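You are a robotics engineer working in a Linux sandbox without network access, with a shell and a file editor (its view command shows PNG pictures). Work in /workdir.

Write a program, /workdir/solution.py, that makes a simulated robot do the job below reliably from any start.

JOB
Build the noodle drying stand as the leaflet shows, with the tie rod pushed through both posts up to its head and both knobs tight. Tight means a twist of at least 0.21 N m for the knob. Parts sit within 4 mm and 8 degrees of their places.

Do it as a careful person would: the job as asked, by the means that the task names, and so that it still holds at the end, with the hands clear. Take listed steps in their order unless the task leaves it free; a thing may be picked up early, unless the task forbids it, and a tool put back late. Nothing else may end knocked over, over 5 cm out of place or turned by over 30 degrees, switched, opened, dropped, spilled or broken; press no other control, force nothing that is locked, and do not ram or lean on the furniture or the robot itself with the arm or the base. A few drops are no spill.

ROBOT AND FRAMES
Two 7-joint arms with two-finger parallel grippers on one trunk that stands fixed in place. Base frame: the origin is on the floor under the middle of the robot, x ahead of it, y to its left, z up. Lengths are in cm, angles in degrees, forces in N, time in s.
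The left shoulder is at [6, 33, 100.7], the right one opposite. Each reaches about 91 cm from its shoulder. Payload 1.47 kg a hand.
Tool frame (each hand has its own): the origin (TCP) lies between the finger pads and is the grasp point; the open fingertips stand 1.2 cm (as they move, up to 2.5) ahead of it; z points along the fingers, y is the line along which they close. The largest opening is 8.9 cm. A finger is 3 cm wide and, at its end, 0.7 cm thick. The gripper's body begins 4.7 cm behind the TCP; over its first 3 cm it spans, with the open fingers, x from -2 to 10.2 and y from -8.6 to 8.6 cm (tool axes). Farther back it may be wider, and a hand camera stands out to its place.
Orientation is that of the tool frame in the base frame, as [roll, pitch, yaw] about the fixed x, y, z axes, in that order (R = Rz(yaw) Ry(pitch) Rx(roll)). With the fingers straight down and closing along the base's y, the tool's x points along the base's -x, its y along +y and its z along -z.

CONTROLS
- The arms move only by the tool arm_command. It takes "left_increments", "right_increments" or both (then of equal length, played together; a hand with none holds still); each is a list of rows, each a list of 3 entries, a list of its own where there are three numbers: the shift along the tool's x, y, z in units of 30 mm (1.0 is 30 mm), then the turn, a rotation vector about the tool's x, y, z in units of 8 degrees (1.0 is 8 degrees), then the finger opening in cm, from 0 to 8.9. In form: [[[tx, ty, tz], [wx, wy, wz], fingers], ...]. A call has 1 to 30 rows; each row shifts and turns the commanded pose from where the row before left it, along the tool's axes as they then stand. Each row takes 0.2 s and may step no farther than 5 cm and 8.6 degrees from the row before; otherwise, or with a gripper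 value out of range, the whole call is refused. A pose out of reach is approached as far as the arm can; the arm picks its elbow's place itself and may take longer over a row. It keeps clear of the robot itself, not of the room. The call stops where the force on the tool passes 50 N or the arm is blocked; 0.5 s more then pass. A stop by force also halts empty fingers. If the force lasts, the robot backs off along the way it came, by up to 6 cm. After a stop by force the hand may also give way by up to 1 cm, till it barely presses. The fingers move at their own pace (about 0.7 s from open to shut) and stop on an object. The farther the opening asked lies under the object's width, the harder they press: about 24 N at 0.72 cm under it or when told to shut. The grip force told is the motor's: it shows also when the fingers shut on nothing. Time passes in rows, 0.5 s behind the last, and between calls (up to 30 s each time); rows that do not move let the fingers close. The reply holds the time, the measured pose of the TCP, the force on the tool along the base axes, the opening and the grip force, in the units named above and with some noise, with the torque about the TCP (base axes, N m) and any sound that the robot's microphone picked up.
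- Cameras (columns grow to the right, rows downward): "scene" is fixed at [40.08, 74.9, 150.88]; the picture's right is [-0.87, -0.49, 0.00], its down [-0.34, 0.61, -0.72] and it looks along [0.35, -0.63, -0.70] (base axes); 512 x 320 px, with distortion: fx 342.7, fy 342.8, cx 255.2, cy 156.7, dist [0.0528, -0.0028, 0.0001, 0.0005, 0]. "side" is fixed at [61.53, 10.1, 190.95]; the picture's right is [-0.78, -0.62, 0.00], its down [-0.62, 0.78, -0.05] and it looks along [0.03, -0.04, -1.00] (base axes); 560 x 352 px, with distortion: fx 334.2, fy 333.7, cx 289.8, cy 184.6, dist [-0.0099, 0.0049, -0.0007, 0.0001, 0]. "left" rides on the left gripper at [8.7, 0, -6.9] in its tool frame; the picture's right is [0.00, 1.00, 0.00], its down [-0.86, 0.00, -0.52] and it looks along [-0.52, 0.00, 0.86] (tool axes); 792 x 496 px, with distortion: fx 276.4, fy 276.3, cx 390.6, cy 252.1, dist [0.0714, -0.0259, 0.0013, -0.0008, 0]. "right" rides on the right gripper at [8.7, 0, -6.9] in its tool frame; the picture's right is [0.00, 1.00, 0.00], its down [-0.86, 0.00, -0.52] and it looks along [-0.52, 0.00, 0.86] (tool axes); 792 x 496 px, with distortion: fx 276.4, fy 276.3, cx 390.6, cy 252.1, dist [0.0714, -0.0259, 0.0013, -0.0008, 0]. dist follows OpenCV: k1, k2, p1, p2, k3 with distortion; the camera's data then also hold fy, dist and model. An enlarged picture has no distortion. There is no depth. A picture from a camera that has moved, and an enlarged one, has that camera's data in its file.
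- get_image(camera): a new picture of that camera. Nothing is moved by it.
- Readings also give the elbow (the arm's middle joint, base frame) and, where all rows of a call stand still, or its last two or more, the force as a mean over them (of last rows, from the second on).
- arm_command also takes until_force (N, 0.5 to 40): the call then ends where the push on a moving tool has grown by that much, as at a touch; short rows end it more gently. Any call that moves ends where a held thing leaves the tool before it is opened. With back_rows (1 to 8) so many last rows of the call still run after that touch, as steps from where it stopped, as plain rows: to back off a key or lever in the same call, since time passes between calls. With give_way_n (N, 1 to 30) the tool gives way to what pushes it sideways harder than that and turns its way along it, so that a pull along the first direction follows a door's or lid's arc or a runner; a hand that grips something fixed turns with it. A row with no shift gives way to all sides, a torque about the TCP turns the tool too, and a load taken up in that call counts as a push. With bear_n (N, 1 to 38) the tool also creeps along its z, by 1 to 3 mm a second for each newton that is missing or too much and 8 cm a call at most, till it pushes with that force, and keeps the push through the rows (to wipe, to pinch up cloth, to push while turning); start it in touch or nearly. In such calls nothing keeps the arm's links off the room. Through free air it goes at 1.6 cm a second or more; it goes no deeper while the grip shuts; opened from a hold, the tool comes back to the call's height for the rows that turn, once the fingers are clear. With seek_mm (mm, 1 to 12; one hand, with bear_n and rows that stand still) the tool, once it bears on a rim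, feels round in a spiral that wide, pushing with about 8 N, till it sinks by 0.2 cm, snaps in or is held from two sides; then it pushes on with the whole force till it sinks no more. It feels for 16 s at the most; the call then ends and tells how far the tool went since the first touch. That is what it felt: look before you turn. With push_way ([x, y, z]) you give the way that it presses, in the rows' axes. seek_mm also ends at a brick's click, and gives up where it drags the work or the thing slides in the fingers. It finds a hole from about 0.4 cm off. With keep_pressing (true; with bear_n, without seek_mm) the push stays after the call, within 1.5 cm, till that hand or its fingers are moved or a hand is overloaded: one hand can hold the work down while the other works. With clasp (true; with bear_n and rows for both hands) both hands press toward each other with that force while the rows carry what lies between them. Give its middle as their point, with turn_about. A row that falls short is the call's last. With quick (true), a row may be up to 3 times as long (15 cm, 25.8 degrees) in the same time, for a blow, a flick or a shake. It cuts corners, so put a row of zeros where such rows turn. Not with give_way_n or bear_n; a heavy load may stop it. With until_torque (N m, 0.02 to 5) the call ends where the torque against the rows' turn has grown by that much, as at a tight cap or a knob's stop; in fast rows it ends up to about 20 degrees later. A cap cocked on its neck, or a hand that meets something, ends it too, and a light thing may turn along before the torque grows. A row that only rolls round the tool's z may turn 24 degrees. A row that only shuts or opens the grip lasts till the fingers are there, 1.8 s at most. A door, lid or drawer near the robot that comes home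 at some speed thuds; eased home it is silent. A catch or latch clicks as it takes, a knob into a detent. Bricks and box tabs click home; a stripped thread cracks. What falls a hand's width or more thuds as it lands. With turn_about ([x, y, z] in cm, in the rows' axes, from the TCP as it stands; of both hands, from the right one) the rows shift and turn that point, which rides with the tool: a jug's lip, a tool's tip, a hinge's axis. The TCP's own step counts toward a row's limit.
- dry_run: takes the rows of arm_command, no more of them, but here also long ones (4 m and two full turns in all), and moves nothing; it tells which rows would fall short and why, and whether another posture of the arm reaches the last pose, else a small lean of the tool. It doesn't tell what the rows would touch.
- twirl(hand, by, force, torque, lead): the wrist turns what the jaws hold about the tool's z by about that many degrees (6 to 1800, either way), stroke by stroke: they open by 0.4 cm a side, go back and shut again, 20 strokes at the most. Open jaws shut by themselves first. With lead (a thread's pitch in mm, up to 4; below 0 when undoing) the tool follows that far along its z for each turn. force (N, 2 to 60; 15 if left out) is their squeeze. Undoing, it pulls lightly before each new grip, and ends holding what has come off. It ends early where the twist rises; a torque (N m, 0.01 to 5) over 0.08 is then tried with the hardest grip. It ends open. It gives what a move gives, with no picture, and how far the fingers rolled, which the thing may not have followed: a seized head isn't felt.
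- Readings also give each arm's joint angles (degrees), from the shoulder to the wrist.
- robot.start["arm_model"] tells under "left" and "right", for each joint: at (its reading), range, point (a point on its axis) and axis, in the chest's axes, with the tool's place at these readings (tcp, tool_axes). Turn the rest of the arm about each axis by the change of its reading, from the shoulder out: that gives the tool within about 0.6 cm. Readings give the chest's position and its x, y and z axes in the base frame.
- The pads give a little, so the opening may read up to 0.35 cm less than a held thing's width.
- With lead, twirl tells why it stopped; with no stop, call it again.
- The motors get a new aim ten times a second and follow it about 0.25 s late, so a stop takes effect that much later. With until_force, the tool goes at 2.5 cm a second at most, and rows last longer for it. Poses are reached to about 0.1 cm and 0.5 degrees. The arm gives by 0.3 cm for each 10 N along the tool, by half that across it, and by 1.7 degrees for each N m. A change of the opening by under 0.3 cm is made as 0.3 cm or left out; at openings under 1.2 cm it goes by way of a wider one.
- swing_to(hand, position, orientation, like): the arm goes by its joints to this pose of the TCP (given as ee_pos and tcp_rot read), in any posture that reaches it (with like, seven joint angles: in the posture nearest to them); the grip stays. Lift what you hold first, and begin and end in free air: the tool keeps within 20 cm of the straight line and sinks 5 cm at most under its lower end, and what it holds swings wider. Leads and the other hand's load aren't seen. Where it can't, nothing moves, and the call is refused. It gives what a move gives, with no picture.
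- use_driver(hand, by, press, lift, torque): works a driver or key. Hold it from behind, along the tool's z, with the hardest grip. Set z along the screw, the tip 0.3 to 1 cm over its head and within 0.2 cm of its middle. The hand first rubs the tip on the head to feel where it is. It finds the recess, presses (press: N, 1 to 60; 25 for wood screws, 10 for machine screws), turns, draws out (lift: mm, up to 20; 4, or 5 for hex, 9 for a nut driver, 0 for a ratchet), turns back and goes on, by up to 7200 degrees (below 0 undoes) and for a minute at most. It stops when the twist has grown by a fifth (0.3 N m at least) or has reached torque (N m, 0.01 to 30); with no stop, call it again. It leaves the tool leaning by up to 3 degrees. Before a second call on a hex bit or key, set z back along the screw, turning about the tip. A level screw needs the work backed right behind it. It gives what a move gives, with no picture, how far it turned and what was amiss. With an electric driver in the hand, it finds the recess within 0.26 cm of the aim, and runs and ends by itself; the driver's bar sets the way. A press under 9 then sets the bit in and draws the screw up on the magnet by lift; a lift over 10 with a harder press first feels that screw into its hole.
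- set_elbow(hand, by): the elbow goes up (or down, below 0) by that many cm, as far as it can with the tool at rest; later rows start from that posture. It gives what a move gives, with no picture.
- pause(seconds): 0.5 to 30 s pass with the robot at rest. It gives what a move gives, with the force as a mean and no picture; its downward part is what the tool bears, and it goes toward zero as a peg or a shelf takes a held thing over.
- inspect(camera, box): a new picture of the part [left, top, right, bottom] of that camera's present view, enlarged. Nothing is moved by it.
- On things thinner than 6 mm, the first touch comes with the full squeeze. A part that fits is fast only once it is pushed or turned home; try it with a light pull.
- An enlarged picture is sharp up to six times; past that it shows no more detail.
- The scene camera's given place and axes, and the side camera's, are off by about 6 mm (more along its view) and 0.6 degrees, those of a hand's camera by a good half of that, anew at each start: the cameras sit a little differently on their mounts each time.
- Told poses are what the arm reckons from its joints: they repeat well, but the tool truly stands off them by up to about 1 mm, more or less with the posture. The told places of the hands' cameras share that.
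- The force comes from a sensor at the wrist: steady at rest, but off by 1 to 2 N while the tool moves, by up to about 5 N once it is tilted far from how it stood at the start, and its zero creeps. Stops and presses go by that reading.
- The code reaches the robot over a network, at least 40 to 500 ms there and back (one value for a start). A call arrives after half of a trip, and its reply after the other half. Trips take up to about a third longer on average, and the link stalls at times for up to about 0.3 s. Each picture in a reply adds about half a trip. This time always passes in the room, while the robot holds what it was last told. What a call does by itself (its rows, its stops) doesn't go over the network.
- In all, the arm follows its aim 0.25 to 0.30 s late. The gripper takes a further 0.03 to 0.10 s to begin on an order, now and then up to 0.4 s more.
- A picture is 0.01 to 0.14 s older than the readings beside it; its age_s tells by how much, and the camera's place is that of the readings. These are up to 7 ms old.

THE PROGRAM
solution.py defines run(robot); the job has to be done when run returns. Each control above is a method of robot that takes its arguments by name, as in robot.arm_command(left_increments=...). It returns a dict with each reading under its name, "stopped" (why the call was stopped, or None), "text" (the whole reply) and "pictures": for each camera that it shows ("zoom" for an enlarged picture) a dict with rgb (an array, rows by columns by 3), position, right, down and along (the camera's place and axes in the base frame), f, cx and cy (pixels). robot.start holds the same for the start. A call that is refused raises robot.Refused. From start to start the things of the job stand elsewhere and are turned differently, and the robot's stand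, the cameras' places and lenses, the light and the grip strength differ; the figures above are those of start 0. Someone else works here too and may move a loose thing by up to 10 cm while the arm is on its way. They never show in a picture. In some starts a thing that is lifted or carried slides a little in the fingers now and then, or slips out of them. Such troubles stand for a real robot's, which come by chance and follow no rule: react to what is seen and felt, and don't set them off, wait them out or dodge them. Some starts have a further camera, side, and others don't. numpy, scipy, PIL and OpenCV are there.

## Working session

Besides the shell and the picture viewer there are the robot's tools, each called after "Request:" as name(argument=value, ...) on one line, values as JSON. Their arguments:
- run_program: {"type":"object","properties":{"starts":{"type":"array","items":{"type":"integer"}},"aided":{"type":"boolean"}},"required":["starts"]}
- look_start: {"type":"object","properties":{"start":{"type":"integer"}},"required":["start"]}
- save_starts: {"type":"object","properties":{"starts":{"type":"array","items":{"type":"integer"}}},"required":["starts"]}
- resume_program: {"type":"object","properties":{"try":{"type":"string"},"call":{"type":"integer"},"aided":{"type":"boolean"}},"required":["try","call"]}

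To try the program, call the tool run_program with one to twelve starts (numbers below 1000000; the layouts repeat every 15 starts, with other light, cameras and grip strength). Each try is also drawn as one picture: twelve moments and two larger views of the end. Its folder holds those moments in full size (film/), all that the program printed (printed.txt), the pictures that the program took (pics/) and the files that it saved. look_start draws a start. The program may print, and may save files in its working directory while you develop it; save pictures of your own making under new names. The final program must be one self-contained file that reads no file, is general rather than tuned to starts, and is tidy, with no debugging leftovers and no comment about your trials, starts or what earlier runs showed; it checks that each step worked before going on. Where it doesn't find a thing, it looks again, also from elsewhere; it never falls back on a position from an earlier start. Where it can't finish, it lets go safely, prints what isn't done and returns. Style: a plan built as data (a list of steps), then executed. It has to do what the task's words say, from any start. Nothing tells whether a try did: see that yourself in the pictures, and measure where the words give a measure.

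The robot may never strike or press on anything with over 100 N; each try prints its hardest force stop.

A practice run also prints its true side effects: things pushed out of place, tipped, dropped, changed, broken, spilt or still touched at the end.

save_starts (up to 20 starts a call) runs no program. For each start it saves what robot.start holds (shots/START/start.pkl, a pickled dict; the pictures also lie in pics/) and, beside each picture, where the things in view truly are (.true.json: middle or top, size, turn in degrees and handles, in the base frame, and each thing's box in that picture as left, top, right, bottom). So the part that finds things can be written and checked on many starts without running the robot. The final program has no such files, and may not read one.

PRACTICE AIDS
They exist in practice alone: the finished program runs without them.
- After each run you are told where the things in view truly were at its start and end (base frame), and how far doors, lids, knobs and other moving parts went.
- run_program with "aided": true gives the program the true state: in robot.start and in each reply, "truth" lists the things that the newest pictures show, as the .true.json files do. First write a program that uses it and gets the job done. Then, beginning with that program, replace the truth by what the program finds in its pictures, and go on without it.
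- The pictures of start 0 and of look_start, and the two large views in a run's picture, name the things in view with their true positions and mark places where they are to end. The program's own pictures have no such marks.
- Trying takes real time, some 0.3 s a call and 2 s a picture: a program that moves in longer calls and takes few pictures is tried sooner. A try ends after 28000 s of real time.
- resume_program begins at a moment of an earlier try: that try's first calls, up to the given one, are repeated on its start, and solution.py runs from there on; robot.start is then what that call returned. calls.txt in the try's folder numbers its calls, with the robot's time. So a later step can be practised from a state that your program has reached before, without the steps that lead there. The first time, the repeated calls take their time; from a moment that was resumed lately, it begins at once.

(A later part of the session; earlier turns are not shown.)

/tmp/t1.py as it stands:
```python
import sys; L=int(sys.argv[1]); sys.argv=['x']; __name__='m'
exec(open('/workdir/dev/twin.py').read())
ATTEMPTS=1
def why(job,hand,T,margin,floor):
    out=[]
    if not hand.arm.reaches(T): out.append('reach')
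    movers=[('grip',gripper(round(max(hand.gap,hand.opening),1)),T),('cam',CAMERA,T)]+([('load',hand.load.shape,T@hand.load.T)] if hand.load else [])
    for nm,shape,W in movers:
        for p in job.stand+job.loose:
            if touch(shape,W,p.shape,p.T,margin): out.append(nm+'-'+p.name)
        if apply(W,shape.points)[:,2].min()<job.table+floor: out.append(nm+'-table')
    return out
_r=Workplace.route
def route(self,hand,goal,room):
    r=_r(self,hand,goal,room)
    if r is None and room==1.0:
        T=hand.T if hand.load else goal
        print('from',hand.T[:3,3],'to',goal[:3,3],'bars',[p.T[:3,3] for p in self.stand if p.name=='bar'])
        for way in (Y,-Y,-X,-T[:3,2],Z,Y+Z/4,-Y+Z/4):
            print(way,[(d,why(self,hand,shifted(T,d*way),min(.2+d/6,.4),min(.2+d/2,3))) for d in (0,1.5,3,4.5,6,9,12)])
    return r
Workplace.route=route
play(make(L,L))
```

```bash
cd /workdir && sed -i "s/print('from'/sys.stdout=sys.__stdout__; print('from'/" /tmp/t1.py; python3 /tmp/t1.py 0 & python3 /tmp/t1.py 13 > /tmp/o13; wait; cat /tmp/o13
```

```text
from [57.9 23.1 85.2] to [54.6 15.  79.2] bars [array([70.2, 15.5, 93.9]), array([ 71.6, -10.5,  93.9])]
[0. 1. 0.] [(0, []), (1.5, []), (3, []), (4.5, []), (6, ['grip-table']), (9, ['grip-rod', 'grip-table']), (12, ['grip-table'])]
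[-0. -1. -0.] [(0, []), (1.5, []), (3, []), (4.5, []), (6, ['grip-table']), (9, ['grip-table']), (12, ['grip-table'])]
[-1. -0. -0.] [(0, []), (1.5, []), (3, []), (4.5, []), (6, ['grip-table']), (9, ['grip-table']), (12, ['grip-table'])]
[-0.3 -0.   0.9] [(0, []), (1.5, ['cam-bar']), (3, ['cam-bar']), (4.5, ['cam-bar']), (6, ['cam-bar']), (9, []), (12, [])]
[0. 0. 1.] [(0, []), (1.5, ['cam-bar']), (3, ['cam-bar']), (4.5, ['cam-bar']), (6, ['cam-bar']), (9, []), (12, [])]
[0.  1.  0.2] [(0, []), (1.5, []), (3, []), (4.5, []), (6, []), (9, []), (12, [])]
[ 0.  -1.   0.2] [(0, []), (1.5, []), (3, ['cam-bar']), (4.5, []), (6, []), (9, []), (12, [])]
left knob on its stud: the left hand has no clear way to [54.6 15.  79.2]
Not done: left knob on its stud, left knob tight, right knob on its stud, right knob tight, posts upright, tie rod still up to its head, drying rod at -3.6 cm, drying rod at +9.6 cm, drying rod at -6.6 cm, drying rod at +6.6 cm, drying rod at -9.6 cm, drying rod at +3.6 cm, last look, hands clear
 FAILED 12s
== left knob on its stud !! the left hand has no clear way to [54.6 15.  79.2] move:115 < pick:159 < start_knob:97 < carry_out:45
from [ 53.3 -11.8  79.2] to [ 69.1 -11.6 103.2] bars [array([69.3, 15.2, 93.9]), array([ 69.3, -10.8,  93.9])]
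[0. 1. 0.] [(0, []), (1.5, []), (3, []), (4.5, ['grip-table', 'load-table']), (6, ['grip-table', 'load-table']), (9, ['grip-table', 'load-table']), (12, ['grip-table', 'load-table'])]
[-0. -1. -0.] [(0, []), (1.5, []), (3, []), (4.5, ['grip-table', 'load-table']), (6, ['grip-table', 'load-table']), (9, ['grip-table', 'load-table']), (12, ['grip-table', 'load-table'])]
[-1. -0. -0.] [(0, []), (1.5, []), (3, []), (4.5, ['grip-table', 'load-table']), (6, ['grip-table', 'load-table']), (9, ['grip-table', 'load-table']), (12, ['grip-table', 'load-table'])]
[-0.3 -0.1  0.9] [(0, []), (1.5, ['cam-bar']), (3, ['cam-bar']), (4.5, ['cam-bar']), (6, ['cam-bar']), (9, []), (12, [])]
[0. 0. 1.] [(0, []), (1.5, ['cam-bar']), (3, ['cam-bar']), (4.5, ['cam-bar']), (6, ['cam-bar']), (9, []), (12, [])]
[0.  1.  0.2] [(0, []), (1.5, []), (3, []), (4.5, []), (6, []), (9, []), (12, [])]
[ 0.  -1.   0.2] [(0, []), (1.5, []), (3, ['cam-bar']), (4.5, ['cam-bar']), (6, []), (9, []), (12, [])]
right knob on its stud: the right hand has no clear way to [ 69.1 -11.6 103.2]
Not done: right knob on its stud, right knob tight, posts upright, tie rod still up to its head, drying rod at -3.6 cm, drying rod at +9.6 cm, drying rod at -6.6 cm, drying rod at +6.6 cm, drying rod at -9.6 cm, drying rod at +3.6 cm, last look, hands clear
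 FAILED 13s
== right knob on its stud !! the right hand has no clear way to [ 69.1 -11.6 103.2] move:115 < start_knob:102 < carry_out:45
```

```bash
cd /workdir && wc -l src/* && cat src/50_job.py
```

```text
  110 src/10_geom.py
  192 src/20_models.py
  228 src/30_vision.py
  151 src/35_search.py
  164 src/40_motion.py
  285 src/50_job.py
  341 src/55_handling.py
  260 src/60_steps.py
  206 src/65_knobs.py
   58 src/90_plan.py
 1995 total

# ---------------------------------------------------------------- the workplace

TABLE_GUESS, FREE_AIR = 74.0, 34.0
KIT = {"pan": 1, "knob": 2, "bar": 2, "post": 2, "rod": 6, "tie rod": 1}       # the most distinct first
ENDS = (1, -1)      # of the board: left and right


def home(hand):
    return pose([42, hand.sign * 38, 110], facing(0, 20))


class Workplace:
    """The robot, and what is known of the board, the parts built onto it and those still loose."""

    def __init__(self, robot):
        self.rig = Rig(robot)
        self.left, self.right = self.rig.hands
        self.table, self.board, self.built, self.loose = TABLE_GUESS, None, {}, []
        self.setbacks = 0

    def other(self, hand):
        return self.left if hand is self.right else self.right

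    def hand_at(self, end):
        return self.left if end > 0 else self.right

    def hands_from(self, end):
        return [self.hand_at(end), self.hand_at(-end)]

    @property
    def stand(self):
        return ([self.board] if self.board else []) + list(self.built.values())

    @property
    def scene(self):
        return self.stand + self.loose + [hand.load for hand in self.rig.hands if hand.load]

    def on_board(self, x, y, z):
        return self.board.T @ pose([x, y, z])

    # -- getting about

    def free(self, hand, T, margin, gap=None, ignore=(), floor=None, other_at=None, room=2.5):
        """Whether the hand can stand at the pose with what it holds, keep the margin from the parts,
        and leave that much room to the other hand."""
        if not hand.arm.reaches(T):
            return False
        movers = [(gripper(round(gap or max(hand.gap, hand.opening), 1)), T), (CAMERA, T)]
        if hand.load and hand.load not in ignore:
            movers.append((hand.load.shape, T @ hand.load.T))
        other = self.other(hand)
        others = [(part.shape, part.T, margin) for part in self.stand + self.loose if part not in ignore]
        for there in other_at or [other.T]:
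            others += [(gripper(round(other.gap, 1)), there, room), (CAMERA, there, room)]
        for shape, here in movers:
            P = apply(here, shape.points)
            if P[:, 2].min() < self.table + (margin if floor is None else floor) or P[:, 0].max() > AREA[1, 0]:
                return False
            if any(touch(shape, here, *thing) for thing in others):
                return False
        return True

    def route(self, hand, goal, room):
        """The poses of the shortest clear way to the goal: straight there, or else aside, up, across, down and back.
        What is held stays over the table."""
        ends, outward = (hand.T, goal), hand.sign * Y
        middle = hand.load.T @ KINDS[hand.load.name].spine[:, 3] if hand.load else None
        edge = hand.load and min(ends[0][0] @ middle, ends[1][0] @ middle, AREA[0, 0] + 6) - 1

        def clear(a, b):
            """The margins shrink toward the way's ends, which may lie in tight places."""
            for T in steps_between(a, b):
                away = min(np.linalg.norm((T - end)[:3, 3]) + apart(T, end) / 5 for end in ends)
                if hand.load and T[0] @ middle < edge or not self.free(
                        hand, T, min(0.2 + away / 6, 0.4 * room), floor=min(0.2 + away / 2, 3), room=room):
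                    return False
            return True

        sidesteps = [[0 * X] + [far * way for far in (6, 12) for way in (Y, -Y, X, -X, -T[:3, 2], outward - X / 2)]
                     for T in ends]
        heights = np.arange(min(T[2, 3] for T in ends), self.table + 42, 4.0)

        @functools.cache
        def corner(end, sidestep, level):
            T = shifted(ends[end], sidesteps[end][sidestep])
            return shifted(T, max(heights[level] - T[2, 3], 0) * Z) if level >= 0 else T

        @functools.cache
        def reached(end, sidestep, level):
            return clear(ends[end], corner(end, sidestep, -1)) if level < 0 else reached(end, sidestep, level - 1) \
                and clear(corner(end, sidestep, level - 1), corner(end, sidestep, level))

        def poses(out, back, level):
            return [corner(0, out, -1), corner(0, out, level), corner(1, back, level), corner(1, back, -1), goal]

        def length(way):
            return np.linalg.norm(np.diff([T[:3, 3] for T in [hand.T] + poses(*way)], axis=0), axis=1).sum()

        if clear(*ends):
            return [goal]
        for out, back, level in sorted(np.ndindex(len(sidesteps[0]), len(sidesteps[1]), len(heights)), key=length):
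            if reached(0, out, level) and reached(1, back, level) and clear(*poses(out, back, level)[1:3]):
                return poses(out, back, level)

    def move(self, hand, goal):
        """Goes by a clear way. A wide turn is made by way of the plain pose, lest the wrist be wound up."""
        poses = apart(hand.T, goal) < 130 and self.route(hand, goal, 2.5)
        if not poses and apart(hand.T, goal) > 60:
            plain = pose(hand.T[:3, 3], facing(heading(hand.T[:3, 3] - hand.arm.shoulder), 30))
            hand.go(*self.route(hand, self.overhead(hand, plain), 2.5) or [hand.T])
            poses = self.route(hand, goal, 2.5)
        poses = poses or self.route(hand, goal, 1.0)
        if not poses:
            raise Trouble(f"the {hand.side} hand has no clear way to {goal[:3, 3].round(1)}")
        hand.go(*np.repeat(poses, 2, axis=0)[:-1])      # with a halt at each corner

    def overhead(self, hand, T):
        """The pose raised into free air, and drawn back as far as the arm's reach asks."""
        T = shifted(T, max(self.table + FREE_AIR - T[2, 3], 0) * Z)
        for _ in range(15):
            if not hand.arm.reaches(T, 3):
                T = shifted(T, 2 * unit((hand.arm.shoulder - T[:3, 3]) * [1, 1, 0]))
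        return T

    def travel(self, hand, goal):
        """Takes an empty hand to the pose through the free air, where the arm regains its plain posture."""
        if hand.miss(goal) < 3 and apart(hand.T, goal) < 10:
            return self.move(hand, goal)
        if hand.T[2, 3] < self.table + FREE_AIR - 1 and hand.T[0, 3] > AREA[0, 0] - 4:
            self.move(hand, self.overhead(hand, hand.T))
        hand.swing(self.overhead(hand, goal), goal)
        if hand.miss(goal) > 0.5:
            self.move(hand, goal)

    def withdraw(self, *hands):
        """Takes the hands out of the way, the higher one first."""
        for hand in sorted(hands or self.rig.hands, key=lambda hand: -hand.T[2, 3]):
            if hand.miss(home(hand)) > 1:
                self.travel(hand, home(hand))

    def back_off(self, hand):
        """Eases an empty hand out of a tight place, by feel and the freest way."""
        if not self.free(hand, hand.T, 0.6):
            ways = [6 * unit(way) for way in (Z - hand.T[:3, 2], -hand.T[:3, 2], Z, -X)]
            way = max(ways, key=lambda way: sum(self.free(hand, shifted(hand.T, share * way), share / 2 - 0.1)
                                                for share in np.linspace(0.1, 1, 8)))
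            hand.feel(shifted(hand.T, way), 8, 0.5)

    def watch(self, hand, point, azimuth, elevation, other_at=None, nearest=22):
        """Sets an empty hand where its camera sees the point from about that way."""
        ways = itertools.product((0, 6, 12), (0, 10, 20, 35), hand.sign * np.array([0, 20, -15, 35, -30, 50]))
        for farther, rise, turn in sorted(ways, key=lambda way: np.abs(way).max() > 20):
            R = facing(azimuth + turn + 180, 106 - elevation - rise)
            eye = point + (nearest + farther) * rot(Z, azimuth + turn) @ rot(Y, -elevation - rise) @ X
            T = pose(eye - R @ EYE, R)
            if hand.miss(T) < 2 and apart(hand.T, T) < 5:
                return
            if self.free(hand, T, 2.0, floor=4, other_at=other_at) and hand.arm.posture(self.overhead(hand, T), T)[1]:
                return self.travel(hand, T)
        raise Trouble(f"there is no room for the {hand.side} hand to watch from")

    # -- looking

    def survey(self):
        """Finds the board, calibrates both hand cameras on it, and finds the loose parts."""
        self.board = None
        self.withdraw()
        wide, close = [], []
        for hand in self.rig.hands:
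            wide += self.look_over(hand)
            if self.board is None:
                self.find_board(wide)
            close.append(wide[-1])
            for offset, R in (([-7, hand.sign * 5, 15], facing(-hand.sign * 80)),
                              ([5, hand.sign * 3, 12], facing(0, 44)),
                              ([-4, hand.sign * 13, 13], facing(hand.sign * 85))):
                hand.go(pose(self.board.T[:3, 3] + offset, R))
                close.append(self.rig.look(hand))
            self.withdraw(hand)
        self.calibrate(close)
        self.take_stock(wide)

    def look_over(self, hand):
        """Pictures of that hand's half of the table; later on also a slanting one, from elsewhere at each setback."""
        lookouts, views = [(63, 33, 28), (63, 8, 28)], []
        if self.setbacks or self.built:
            lookouts.insert(0, (48, (22, 8, 40)[self.setbacks % 3], 55))
        for x, y, lean in lookouts:
            self.travel(hand, pose([x, hand.sign * y, self.table + FREE_AIR], facing(0, lean)))
            views.append(self.rig.look(hand))
        return views

    def find_board(self, views):
        found = find(KINDS["board"], views, self.table, [], 1)
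        if not found:
            raise Trouble("the board is not in sight")
        self.board = found[0]
        if self.board.T[0, 0] < 0:
            self.board.T = self.board.T @ pose(R=rot(Z, 180))

    def calibrate(self, views):
        """Finds how the cameras sit, and their colour casts, from four pictures of the bare board by each."""
        unknowns = {self.board: doubt(1, [0, 0, 3]), **{hand.mount: doubt(0.4, 0.4) for hand in self.rig.hands}}
        pairs = [(view, self.board) for view in views]
        fit(pairs, unknowns, [], (12, 8, 6, 4))
        share, _ = fit(pairs, {**unknowns, **{view: doubt(0.03, 0.035) for view in views}}, [], (4, 2.5, 2))
        if share < 0.75:
            for hand in self.rig.hands:
                hand.mount = Mount()
            raise Trouble("the pictures of the board do not agree")
        self.table = self.board.T[2, 3] - BOARD_THICK
        top = apply(self.board.T, [[x, y, 0] for x in (-4, 0, 4) for y in range(-8, 9, 2)])
        for view in views[2::4]:
            view.mount.cast = np.median(view.sample(view.warmth, view.project(top)[None])) - WOOD_WARMTH
            view.mount.margin = 0.15
        note("cal", share, [(untwist(h.mount.T), h.mount.cast) for h in self.rig.hands], untwist(self.board.T))

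    def still_there(self, part, views):
        before = part.T
        share, count = best_fit(part, [before], resting_doubt(part), views, self.scene)
        note("stock", part, share, count, views, self.scene)
        if part.key:
            part.T = before
        return share > 0.65 and count >= 30

    def take_stock(self, views):
        """Checks that the loose parts lie where they were last seen, and searches for all others."""
        for part in list(self.loose):
            if not self.still_there(part, views):
                self.loose.remove(part)
        for name, number in KIT.items():
            missing = number - sum(part.name == name for part in self.scene)
            if missing > 0:
                self.loose += find(KINDS[name], views, self.table, self.scene, missing)
        note("loose", [(part.name, part.T[:3, 3].round(1).tolist()) for part in self.loose])

    def follow_stand(self, views, reach=2.0):
        """Measures the board anew, as the first view shows it, and moves along what is built on it."""
        before, pairs = self.board.T.copy(), [(view, self.board) for view in views]
        unknowns = {self.board: doubt([0.3, 0.3, 0.05], [0, 0, 0.5])}

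        def guesses():
            yield before
            self.set_stand(before)
            motions = nudges(before, (reach, reach, 0), (0, 0, 2 * reach), max(0.4, reach / 14))
            yield from likeliest(self.board, motions, views, self.scene)

        results, others = [], {view: doubt(0.1, 0.12) for view in views[1:]}
        for guess in guesses():
            self.set_stand(guess)
            start = self.board.T
            for view in views:
                view.T = np.eye(4)
            fit(pairs, unknowns, self.scene, (6, 4, 2.5))
            share, count = fit(pairs, {**unknowns, **others}, self.scene, (4, 2.5, 2))
            note("board", share, count, untwist(inv(before) @ self.board.T))
            results.append((share * (count > 60), self.board.T, [view.T for view in views]))
            self.board.T = start
            if results[-1][0] > 0.8:
                break
        share, found, corrections = max(results, key=lambda result: result[0])
        self.set_stand(found if share > 0.62 else before)
        if share <= 0.62:
            raise Trouble("the board is no longer where it was")
        for view, correction in zip(views, corrections):
            view.T = correction

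    def set_stand(self, T):
        motion = T @ inv(self.board.T)
        for part in self.stand:
            part.T = motion @ part.T

    def measure(self, part, views, doubt_at, motions=None, good=0.85, least=0.55):
        """Fits a part to the views; unless that is good, also from where the likeliest of the motions take it."""
        before = part.T
        share, count = best_fit(part, [before], doubt_at, views, self.scene)
        if share < good and motions:
            first, part.T = part.T, before
            guesses = [first] + likeliest(part, motions, views, self.scene)
            share, count = best_fit(part, guesses, doubt_at, views, self.scene)
        note("measure", part, share, count, views, self.scene, untwist(inv(before) @ part.T))
        if share < least or count < 30:
            part.T = before
            raise Trouble(f"the {part.name} is not seen where it should be")
```

```bash
cd /workdir && cat src/55_handling.py
```

```text
# ---------------------------------------------------------------- handling parts

# How far a part that was just let go may be from its seat, along the board's axes.
SLACK = {"pan": (0.35, 0.35, 0.3), "post": (0.3, 0.3, 0.4), "bar": (1.4, 1.4, 0.3), "rod": (0.7, 0.33, 0.6)}


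def pinch(point, yaw, lean, gap, floor):
    """The tool's pose with the lowest corner of its fingertips over the point, at the height floor."""
    R = facing(yaw, lean)
    corner = R @ [-np.clip(lean / 10, -1.5, 1.5), 0, fingertip(gap)]
    drop = fingertip(gap) * np.cos(np.radians(lean)) + 1.5 * abs(np.sin(np.radians(lean)))
    return pose([point[0] - corner[0], point[1] - corner[1], floor + drop], R)


def astride(part, stations, leans, rolls=(0,), depths=(0.72, 0.4)):
    """Grasps of a long part from above, as tool poses with the part's width between the fingers.

    stations are distances from the part's middle. The fingers lean along the part, roll about a round one,
    and reach that deep past its axis.
    """
    kind = KINDS[part.name]
    spine = part.T @ kind.spine
    if part.shape.rod:
        spine = spine @ pose(R=rot(X, heading([spine[2, 2], -spine[2, 1]])))
    else:
        upward = {roll: (spine[:3, :3] @ rot(X, roll))[2, 2] for roll in range(0, 360, 90)}
        rolls = [roll for roll in upward if upward[roll] > max(upward.values()) - 0.4]
    for station, roll, lean, way, depth in itertools.product(stations, rolls, leans, (0, 180), depths):
        width = kind.breadth(roll)
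        yield spine @ pose(station * X, rot(X, roll)) @ pinch([0, 0], way, lean, width, -depth), width


def way_out(T, slant=0):
    """The direction in which open fingers can leave a part: nearest to straight up, or slanting back by that angle."""
    return rot(T[:3, 1], slant) @ unit(Z - T[2, 1] * T[:3, 1] - 0.01 * T[:3, 2])


def turns(axis, step):
    return [pose(R=rot(axis, angle)) for angle in range(0, 360, step)]


class Transfer:
    """How a part is to be handled: by which hand, with the tool at which pose in the part's frame,
    and to which pose on the board."""

    def __init__(self, hand, part, grasp, seat, width, play, slant=0):
        self.hand, self.part, self.grasp, self.seat = hand, part, grasp, seat
        self.width, self.opening, self.slant = width, width + 2 * play, slant


class Job(Workplace):
    """Picks parts up, brings them to their places, lets them go and checks them."""

    def __init__(self, robot):
        super().__init__(robot)
        self.done, self.failed_grasps = set(), []

    # -- taking

    def transfers(self, hands, parts, grasps, seats, prefer, play):
        """The ways of handling one of the parts that are clear both where it lies and at one of the seats.

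        grasps(part) gives tool poses and widths; seats are poses on the board that are all alike; prefer(hand) is
        the tool's best orientation there. The fingers open by play on each side, or by less where room is scarce.
        A knob may lie under a bar, so the fingers may come at it slantwise.
        """
        for play, part, hand in itertools.product((play, 0.2), parts, hands):
            for (T, width), slant in itertools.product(grasps(part), (0, 40, 60) if part.name == "knob" else (0,)):
                if any(np.linalg.norm((T - F)[:3, 3]) < 2 and abs(T[:3, 1] @ F[:3, 1]) > 0.97
                       for F in self.failed_grasps):
                    continue
                alone = dict(gap=width + 2 * play, ignore=[part], other_at=[home(self.other(hand))])
                hover = shifted(T, 4 * way_out(T, slant))
                if not (all(self.free(hand, step, 0.1, **alone) for step in steps_between(hover, T))
                        and self.free(hand, hover, 0.6, **alone)):
                    continue
                grasp = inv(part.T) @ T
                for seat in sorted(seats, key=lambda seat: apart(self.board.T @ seat @ grasp, prefer(hand)))[:6]:
                    there = self.board.T @ seat @ grasp
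                    if hand.arm.reaches(shifted(there, 4 * Z)) and self.free(hand, there, 0.1, **alone):
                        yield Transfer(hand, part, grasp, seat, width, play, slant)

    def plan(self, name, hands, side, grasps, seats, *wishes):
        """The best transfer of a loose part of that name. If there is none, a part is first laid out better."""
        def rank(part):
            """First those that may lie on others or in the way, then the one farthest to that side."""
            distance = np.linalg.norm((self.board.T @ seats[0] - part.T)[:3, 3])
            return (0, distance) if part.askew else (1, -side * part.T[1, 3])

        for attempt in range(2):
            parts = sorted((part for part in self.loose if part.name == name), key=rank)
            if not parts:
                raise Trouble(f"no loose {name} is in sight")
            hands = sorted(hands, key=lambda hand: -hand.sign * parts[0].T[1, 3])
            for transfer in self.transfers(hands, parts, grasps, seats, *wishes):
                return transfer
            if not attempt:
                self.lay_out(name, hands, grasps, seats, *wishes)
        raise Trouble(f"no grasp of the {name} is clear")

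    def lay_out(self, name, hands, grasps, *wishes):
        """Moves a part to a bare place on the table from which the wishes can be met; a bar may be stood on end."""
        kind, views = KINDS[name], self.take_another_look()
        room = CELL * distance_transform_edt(np.pad(colour_map(views, "bare", self.table, 0, [])[0] > 0.5, 1))
        rests = kind.rests(0)[:4] + [pose(BAR_LONG / 2 * Z, rot(Y, way)) for way in (90, -90) if name == "bar"]
        spins = turns(Z, 10 if name in ("knob", "rod", "tie rod") else 360)
        stations = sorted(np.linspace(2.5 - kind.length / 2, kind.length / 2 - 2.5, 11), key=abs)
        spots = sorted(itertools.product((58, 66, 74), range(-56, 57, 4)),
                       key=lambda spot: np.hypot(2 * (spot[0] - 65), spot[1] - 40 * hands[0].sign))

        def seats(part, spot):
            lying, found = part.T, []
            for turn, rest in itertools.product(turns(Z, 90), rests):
                part.T = pose([*spot, self.table]) @ turn @ rest
                cells = ((apply(part.T, part.shape.points)[:, :2] - AREA[0]) / CELL + 1).astype(int)
                bare = room[tuple(cells.clip(0, np.subtract(room.shape, 1)).T)].min() > 2
                if bare and any(self.transfers(hands, [part], grasps, *wishes)):
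                    found += [inv(self.board.T) @ shifted(part.T, 0.2 * Z) @ spin for spin in spins]
            part.T = lying
            return found

        def any_grasps(part):
            if name in ("pan", "knob"):
                return grasps(part)
            return astride(part, stations, (45, 20, 0, 60), (0, 30, -30))

        for part in [part for part in self.loose if part.name == name]:
            for places in itertools.islice(filter(None, (seats(part, spot) for spot in spots)), 20):
                for transfer in self.transfers(self.hands_from(part.T[1, 3]), [part], any_grasps, places,
                                               lambda hand: facing(0, 45), 0.5):
                    return self.set_down(transfer)

    def set_down(self, transfer):
        hand, part, place = transfer.hand, transfer.part, self.board.T @ transfer.seat
        self.pick(transfer)
        self.move(hand, shifted(place, 3 * Z) @ inv(part.T))
        hand.feel(shifted(place, -0.8 * Z) @ inv(part.T), 2)
        self.let_go(transfer, None)
        self.withdraw(hand)

    def post_watcher(self, transfer, point, azimuth, elevation, nearest=22):
        """Sets the free hand where it sees that point on the board and is not in the other's way."""
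        there = self.board.T @ transfer.seat @ transfer.grasp
        busy = [transfer.part.T @ transfer.grasp, there, shifted(there, 7 * Z)]
        self.watch(self.other(transfer.hand), apply(self.board.T, point), azimuth, elevation, busy, nearest)

    def pick(self, transfer):
        """Takes up a loose part, which is measured on the way in: from beside it and from above."""
        hand, part = transfer.hand, transfer.part
        hand.opening = transfer.opening
        goal = part.T @ transfer.grasp
        outward, out = hand.sign * goal[:3, 1] * np.sign(goal[1, 1]), way_out(goal, transfer.slant)
        lookouts = [shifted(goal, up * Z - back * X + aside * outward)
                    for up in (8, 5) for back in (0, 3, 6, 9) for aside in (8, -8)]
        self.travel(hand, next((T for T in lookouts if self.free(hand, T, 1.0)), shifted(goal, 4 * out)))
        views = [self.rig.look(hand)]
        self.measure(part, views, resting_doubt(part), slides(part, 6), good=0.93)
        self.move(hand, shifted(part.T @ transfer.grasp, 4 * out))
        views.append(self.rig.look(hand))
        self.measure(part, views, resting_doubt(part))
        if spots_seen(part, views, self.scene) < -0.3:
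            best_fit(part, KINDS[part.name].twins(part.T), resting_doubt(part), views, self.scene)
            raise Trouble(f"the {part.name} lies another way round than it seemed")
        self.close_on(transfer, out)
        hand.go(shifted(hand.T, 4 * rot(goal[:3, 1], transfer.slant) @ Z), step=2)

    def close_on(self, transfer, out):
        """Brings the open fingers round the part, against that direction, and shuts them."""
        hand, part, goal = transfer.hand, transfer.part, transfer.part.T @ transfer.grasp
        hand.go(shifted(goal, 2.5 * out))
        self.failed_grasps.append(goal)
        if hand.feel(goal, 5, 0.5) and (hand.T - goal)[:3, 3] @ out > 0.25:
            raise Trouble(f"the fingers met something on their way to the {part.name}")
        hand.grip(0)
        if abs(hand.gap - transfer.width) > 0.4 or hand.gap < 0.1:
            raise Trouble(f"the fingers did not close on the {part.name}")
        self.failed_grasps.pop()
        self.forget(part)
        missed = untwist(inv(hand.T) @ goal) * [1, 0, 1, 0, 1, 0]       # the pads centre the part and align it
        part.T, part.hand, part.gap = twist(missed) @ inv(transfer.grasp), hand, hand.gap
        hand.load, hand.trail = part, [hand.command]

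    def forget(self, part):
        self.loose = [other for other in self.loose if other is not part]
        self.built = {key: other for key, other in self.built.items() if other is not part}

    # -- measuring

    def look(self, hand, ends=()):
        """Pictures from the working hand and the other; the board and its posts at these ends are measured."""
        views = [self.rig.look(h) for h in (hand, self.other(hand))]
        self.follow_stand(views)
        for end in ends:
            (self.measure_bar if ("bar", end) in self.built else self.measure_post)(end, views)
        return views

    def measure_post(self, end, views):
        """Measures how a post leans in its socket."""
        post = self.built["post", end]
        post.T = self.on_board(0, end * SOCKET_Y, -SOCKET_DEPTH)
        self.measure(post, views, lambda T: doubt([0.04, 0.04, 0.03], [1.5, 1.5, 0.5]),
                     nudges(post.T, turns=(3, 3, 0), step=0.3), 0.7)
        note("post on board", untwist(inv(self.board.T) @ post.T))

    def measure_bar(self, end, views):
        """Measures a bar on its post, and with it the post's lean and the knob's place."""
        bar, upright = self.built["bar", end], self.on_board(0, end * SOCKET_Y, -SOCKET_DEPTH)
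        before, foot = bar.T, upright[:3, 3]
        self.measure(bar, views, lambda T: doubt(0.3, [1, 1, 3]), nudges(upright, turns=(4, 4, 4), step=0.3),
                     good=0.73, least=0.48)
        self.built["post", end].T = about(foot, turn_onto(Z, bar.T[:3, 3] - foot)) @ upright
        if ("knob", end) in self.built:
            self.built["knob", end].T = shifted(self.built["knob", end].T, (bar.T - before)[:3, 3])
        note("bar on board", untwist(inv(self.board.T) @ bar.T))

    def measure_load(self, hand, views, droop=0.7):
        """Measures how the held part sits in the fingers; it may have slid or turned between the pads."""
        pads = pose(1.5 * Z)
        self.measure(hand.load, views, lambda T: doubt([0.5, 0.1, 0.5], [droop, 3, droop], inv(T) @ pads),
                     nudges(pads, (1.2, 0, 1.2), (0, 21, 0)))

    # -- placing

    def aim(self, hand, target, ends=(), **options):
        """Brings the held part to the pose target(), by what the cameras show of it and of the stand."""
        for _ in range(3):
            hand.go(target() @ inv(hand.load.T))
            self.measure_load(hand, self.look(hand, ends), **options)
            goal = target() @ inv(hand.load.T)
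            note("aim error", untwist(inv(target()) @ hand.T @ hand.load.T))
            if hand.miss(goal) < 0.4 and apart(hand.T, goal) < 2:
                break
        hand.go(goal)

    def lower(self, hand, above, hover, force, ends=(), prepare=lambda: None, within=0.3, **options):
        """Feels the held part down into its place; if it lands on a rim, it is lifted and aimed anew.

        above(height) is the part's pose that far over its place. prepare() is called before each try.
        """
        for nudge in 0.12 * np.array([0 * X, 0 * X, X, -X, Y, -Y]):
            prepare()
            self.aim(hand, lambda: shifted(above(hover), nudge), ends, **options)
            hand.feel(shifted(above(-0.5), nudge) @ inv(hand.load.T), force)
            height = (hand.T @ hand.load.T - above(0))[2, 3]
            note("lowered to", height, untwist(inv(above(0)) @ hand.T @ hand.load.T))
            if height < within:
                return
            hand.go(shifted(hand.T, max(hover + 0.3 - height, 0.3) * Z))
        raise Trouble(f"the {hand.load.name} does not go into its place")

    def unload(self, hand):
        """From now on the held part counts as built, if it has a place in the stand, or else as loose."""
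        part = hand.load
        part.T, part.hand, part.askew, hand.load = hand.T @ part.T, None, True, None
        if part.key:
            self.built[part.key] = part
        else:
            self.loose.append(part)

    def let_go(self, transfer, key, away=None):
        """Opens the fingers and draws them off the part: by that shift, or else upward."""
        hand, part = transfer.hand, transfer.part
        part.key, part.seat = key, transfer.seat
        self.unload(hand)
        hand.grip(transfer.opening)
        hand.go(shifted(hand.T, 4 * way_out(hand.T) if away is None else away), step=2)

    def confirm(self, part, views, slack=None):
        """Checks that a part that was let go sits in its place; returns its offset along the board's axes."""
        self.measure(part, views, lambda T: doubt(0.3, 2), slides(part, 1.6), good=0.73)
        found, slack = inv(self.board.T) @ part.T, slack or SLACK[part.name]
        offset = (found - part.seat)[:3, 3]
        if part.name == "rod" and (np.abs(offset) < slack)[::2].all():
            part.T = self.board.T @ shifted(part.seat, offset[1] * Y)      # its notches give its line best
            shift = end_shift(part, views, self.scene, 1.0)
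            part.T, offset[1] = part.T @ pose(shift * Z), offset[1] + shift * part.seat[1, 2]
        note(part.name, "lies", offset, apart(found, part.seat))
        if (np.abs(offset) > slack).any() or apart(found, part.seat) > 6:
            raise Trouble(f"the {part.name} is off its place by {offset.round(2)} cm")
        return offset

    # -- when something goes wrong

    def put_back(self, hand):
        """Takes a held part back along the way it came; failing that, it is lowered straight down."""
        taken = hand.trail[0]
        try:
            hand.go(hand.command, *[T for T in hand.trail[::-1] if np.linalg.norm(T[:3, 3] - taken[:3, 3]) > 2.5])
        except Trouble:
            taken = shifted(hand.T, (taken - hand.T)[2, 3] * Z) if hand.trail else hand.T
        hand.feel(taken, 5)

    def clear_away(self):
        """Sets down what is held, opens the fingers and takes the hands home; one that steadies the work last."""
        for hand in sorted((self.right, self.left), key=lambda hand: 1 if hand.load else 0 if hand.opening else 2):
            if hand.load and hand.trail and not hand.load.key:
                with contextlib.suppress(Trouble):
                    self.put_back(hand)
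            if hand.load:
                self.unload(hand)
            if hand.opening < hand.gap - 0.05:
                hand.grip(hand.gap + 0.8)
            with contextlib.suppress(Trouble):
                self.back_off(hand)
                self.withdraw(hand)
        self.withdraw()

    def take_another_look(self):
        """Measures the stand and the loose parts anew, and checks the rods and any part that was just let go."""
        views = []
        self.withdraw()
        for hand in self.rig.hands:
            views += self.look_over(hand)
            self.withdraw(hand)
        self.follow_stand([views[len(views) // 2 - 1], views[-1]], 10)
        for key, part in list(self.built.items()):
            if part.name == "rod" or key not in self.done and part.name in SLACK:
                try:
                    self.confirm(part, views)
                    self.done.add(key)
                except Trouble:
                    self.unbuild(part)
                    self.loose.append(part)
        note("views", self.board, views, self.scene)
        self.take_stock(views)
        for part in list(self.built.values())[-1:]:
            if part.name not in SLACK and not self.still_there(part, views):
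                for fallen in find(KINDS[part.name], views, self.table, self.scene, 1):
                    self.unbuild(part)
                    self.loose.append(fallen)
        return views

    def unbuild(self, part):
        self.forget(part)
        self.done.discard(part.key)
        part.key = None


def note(*things):
    pass
```

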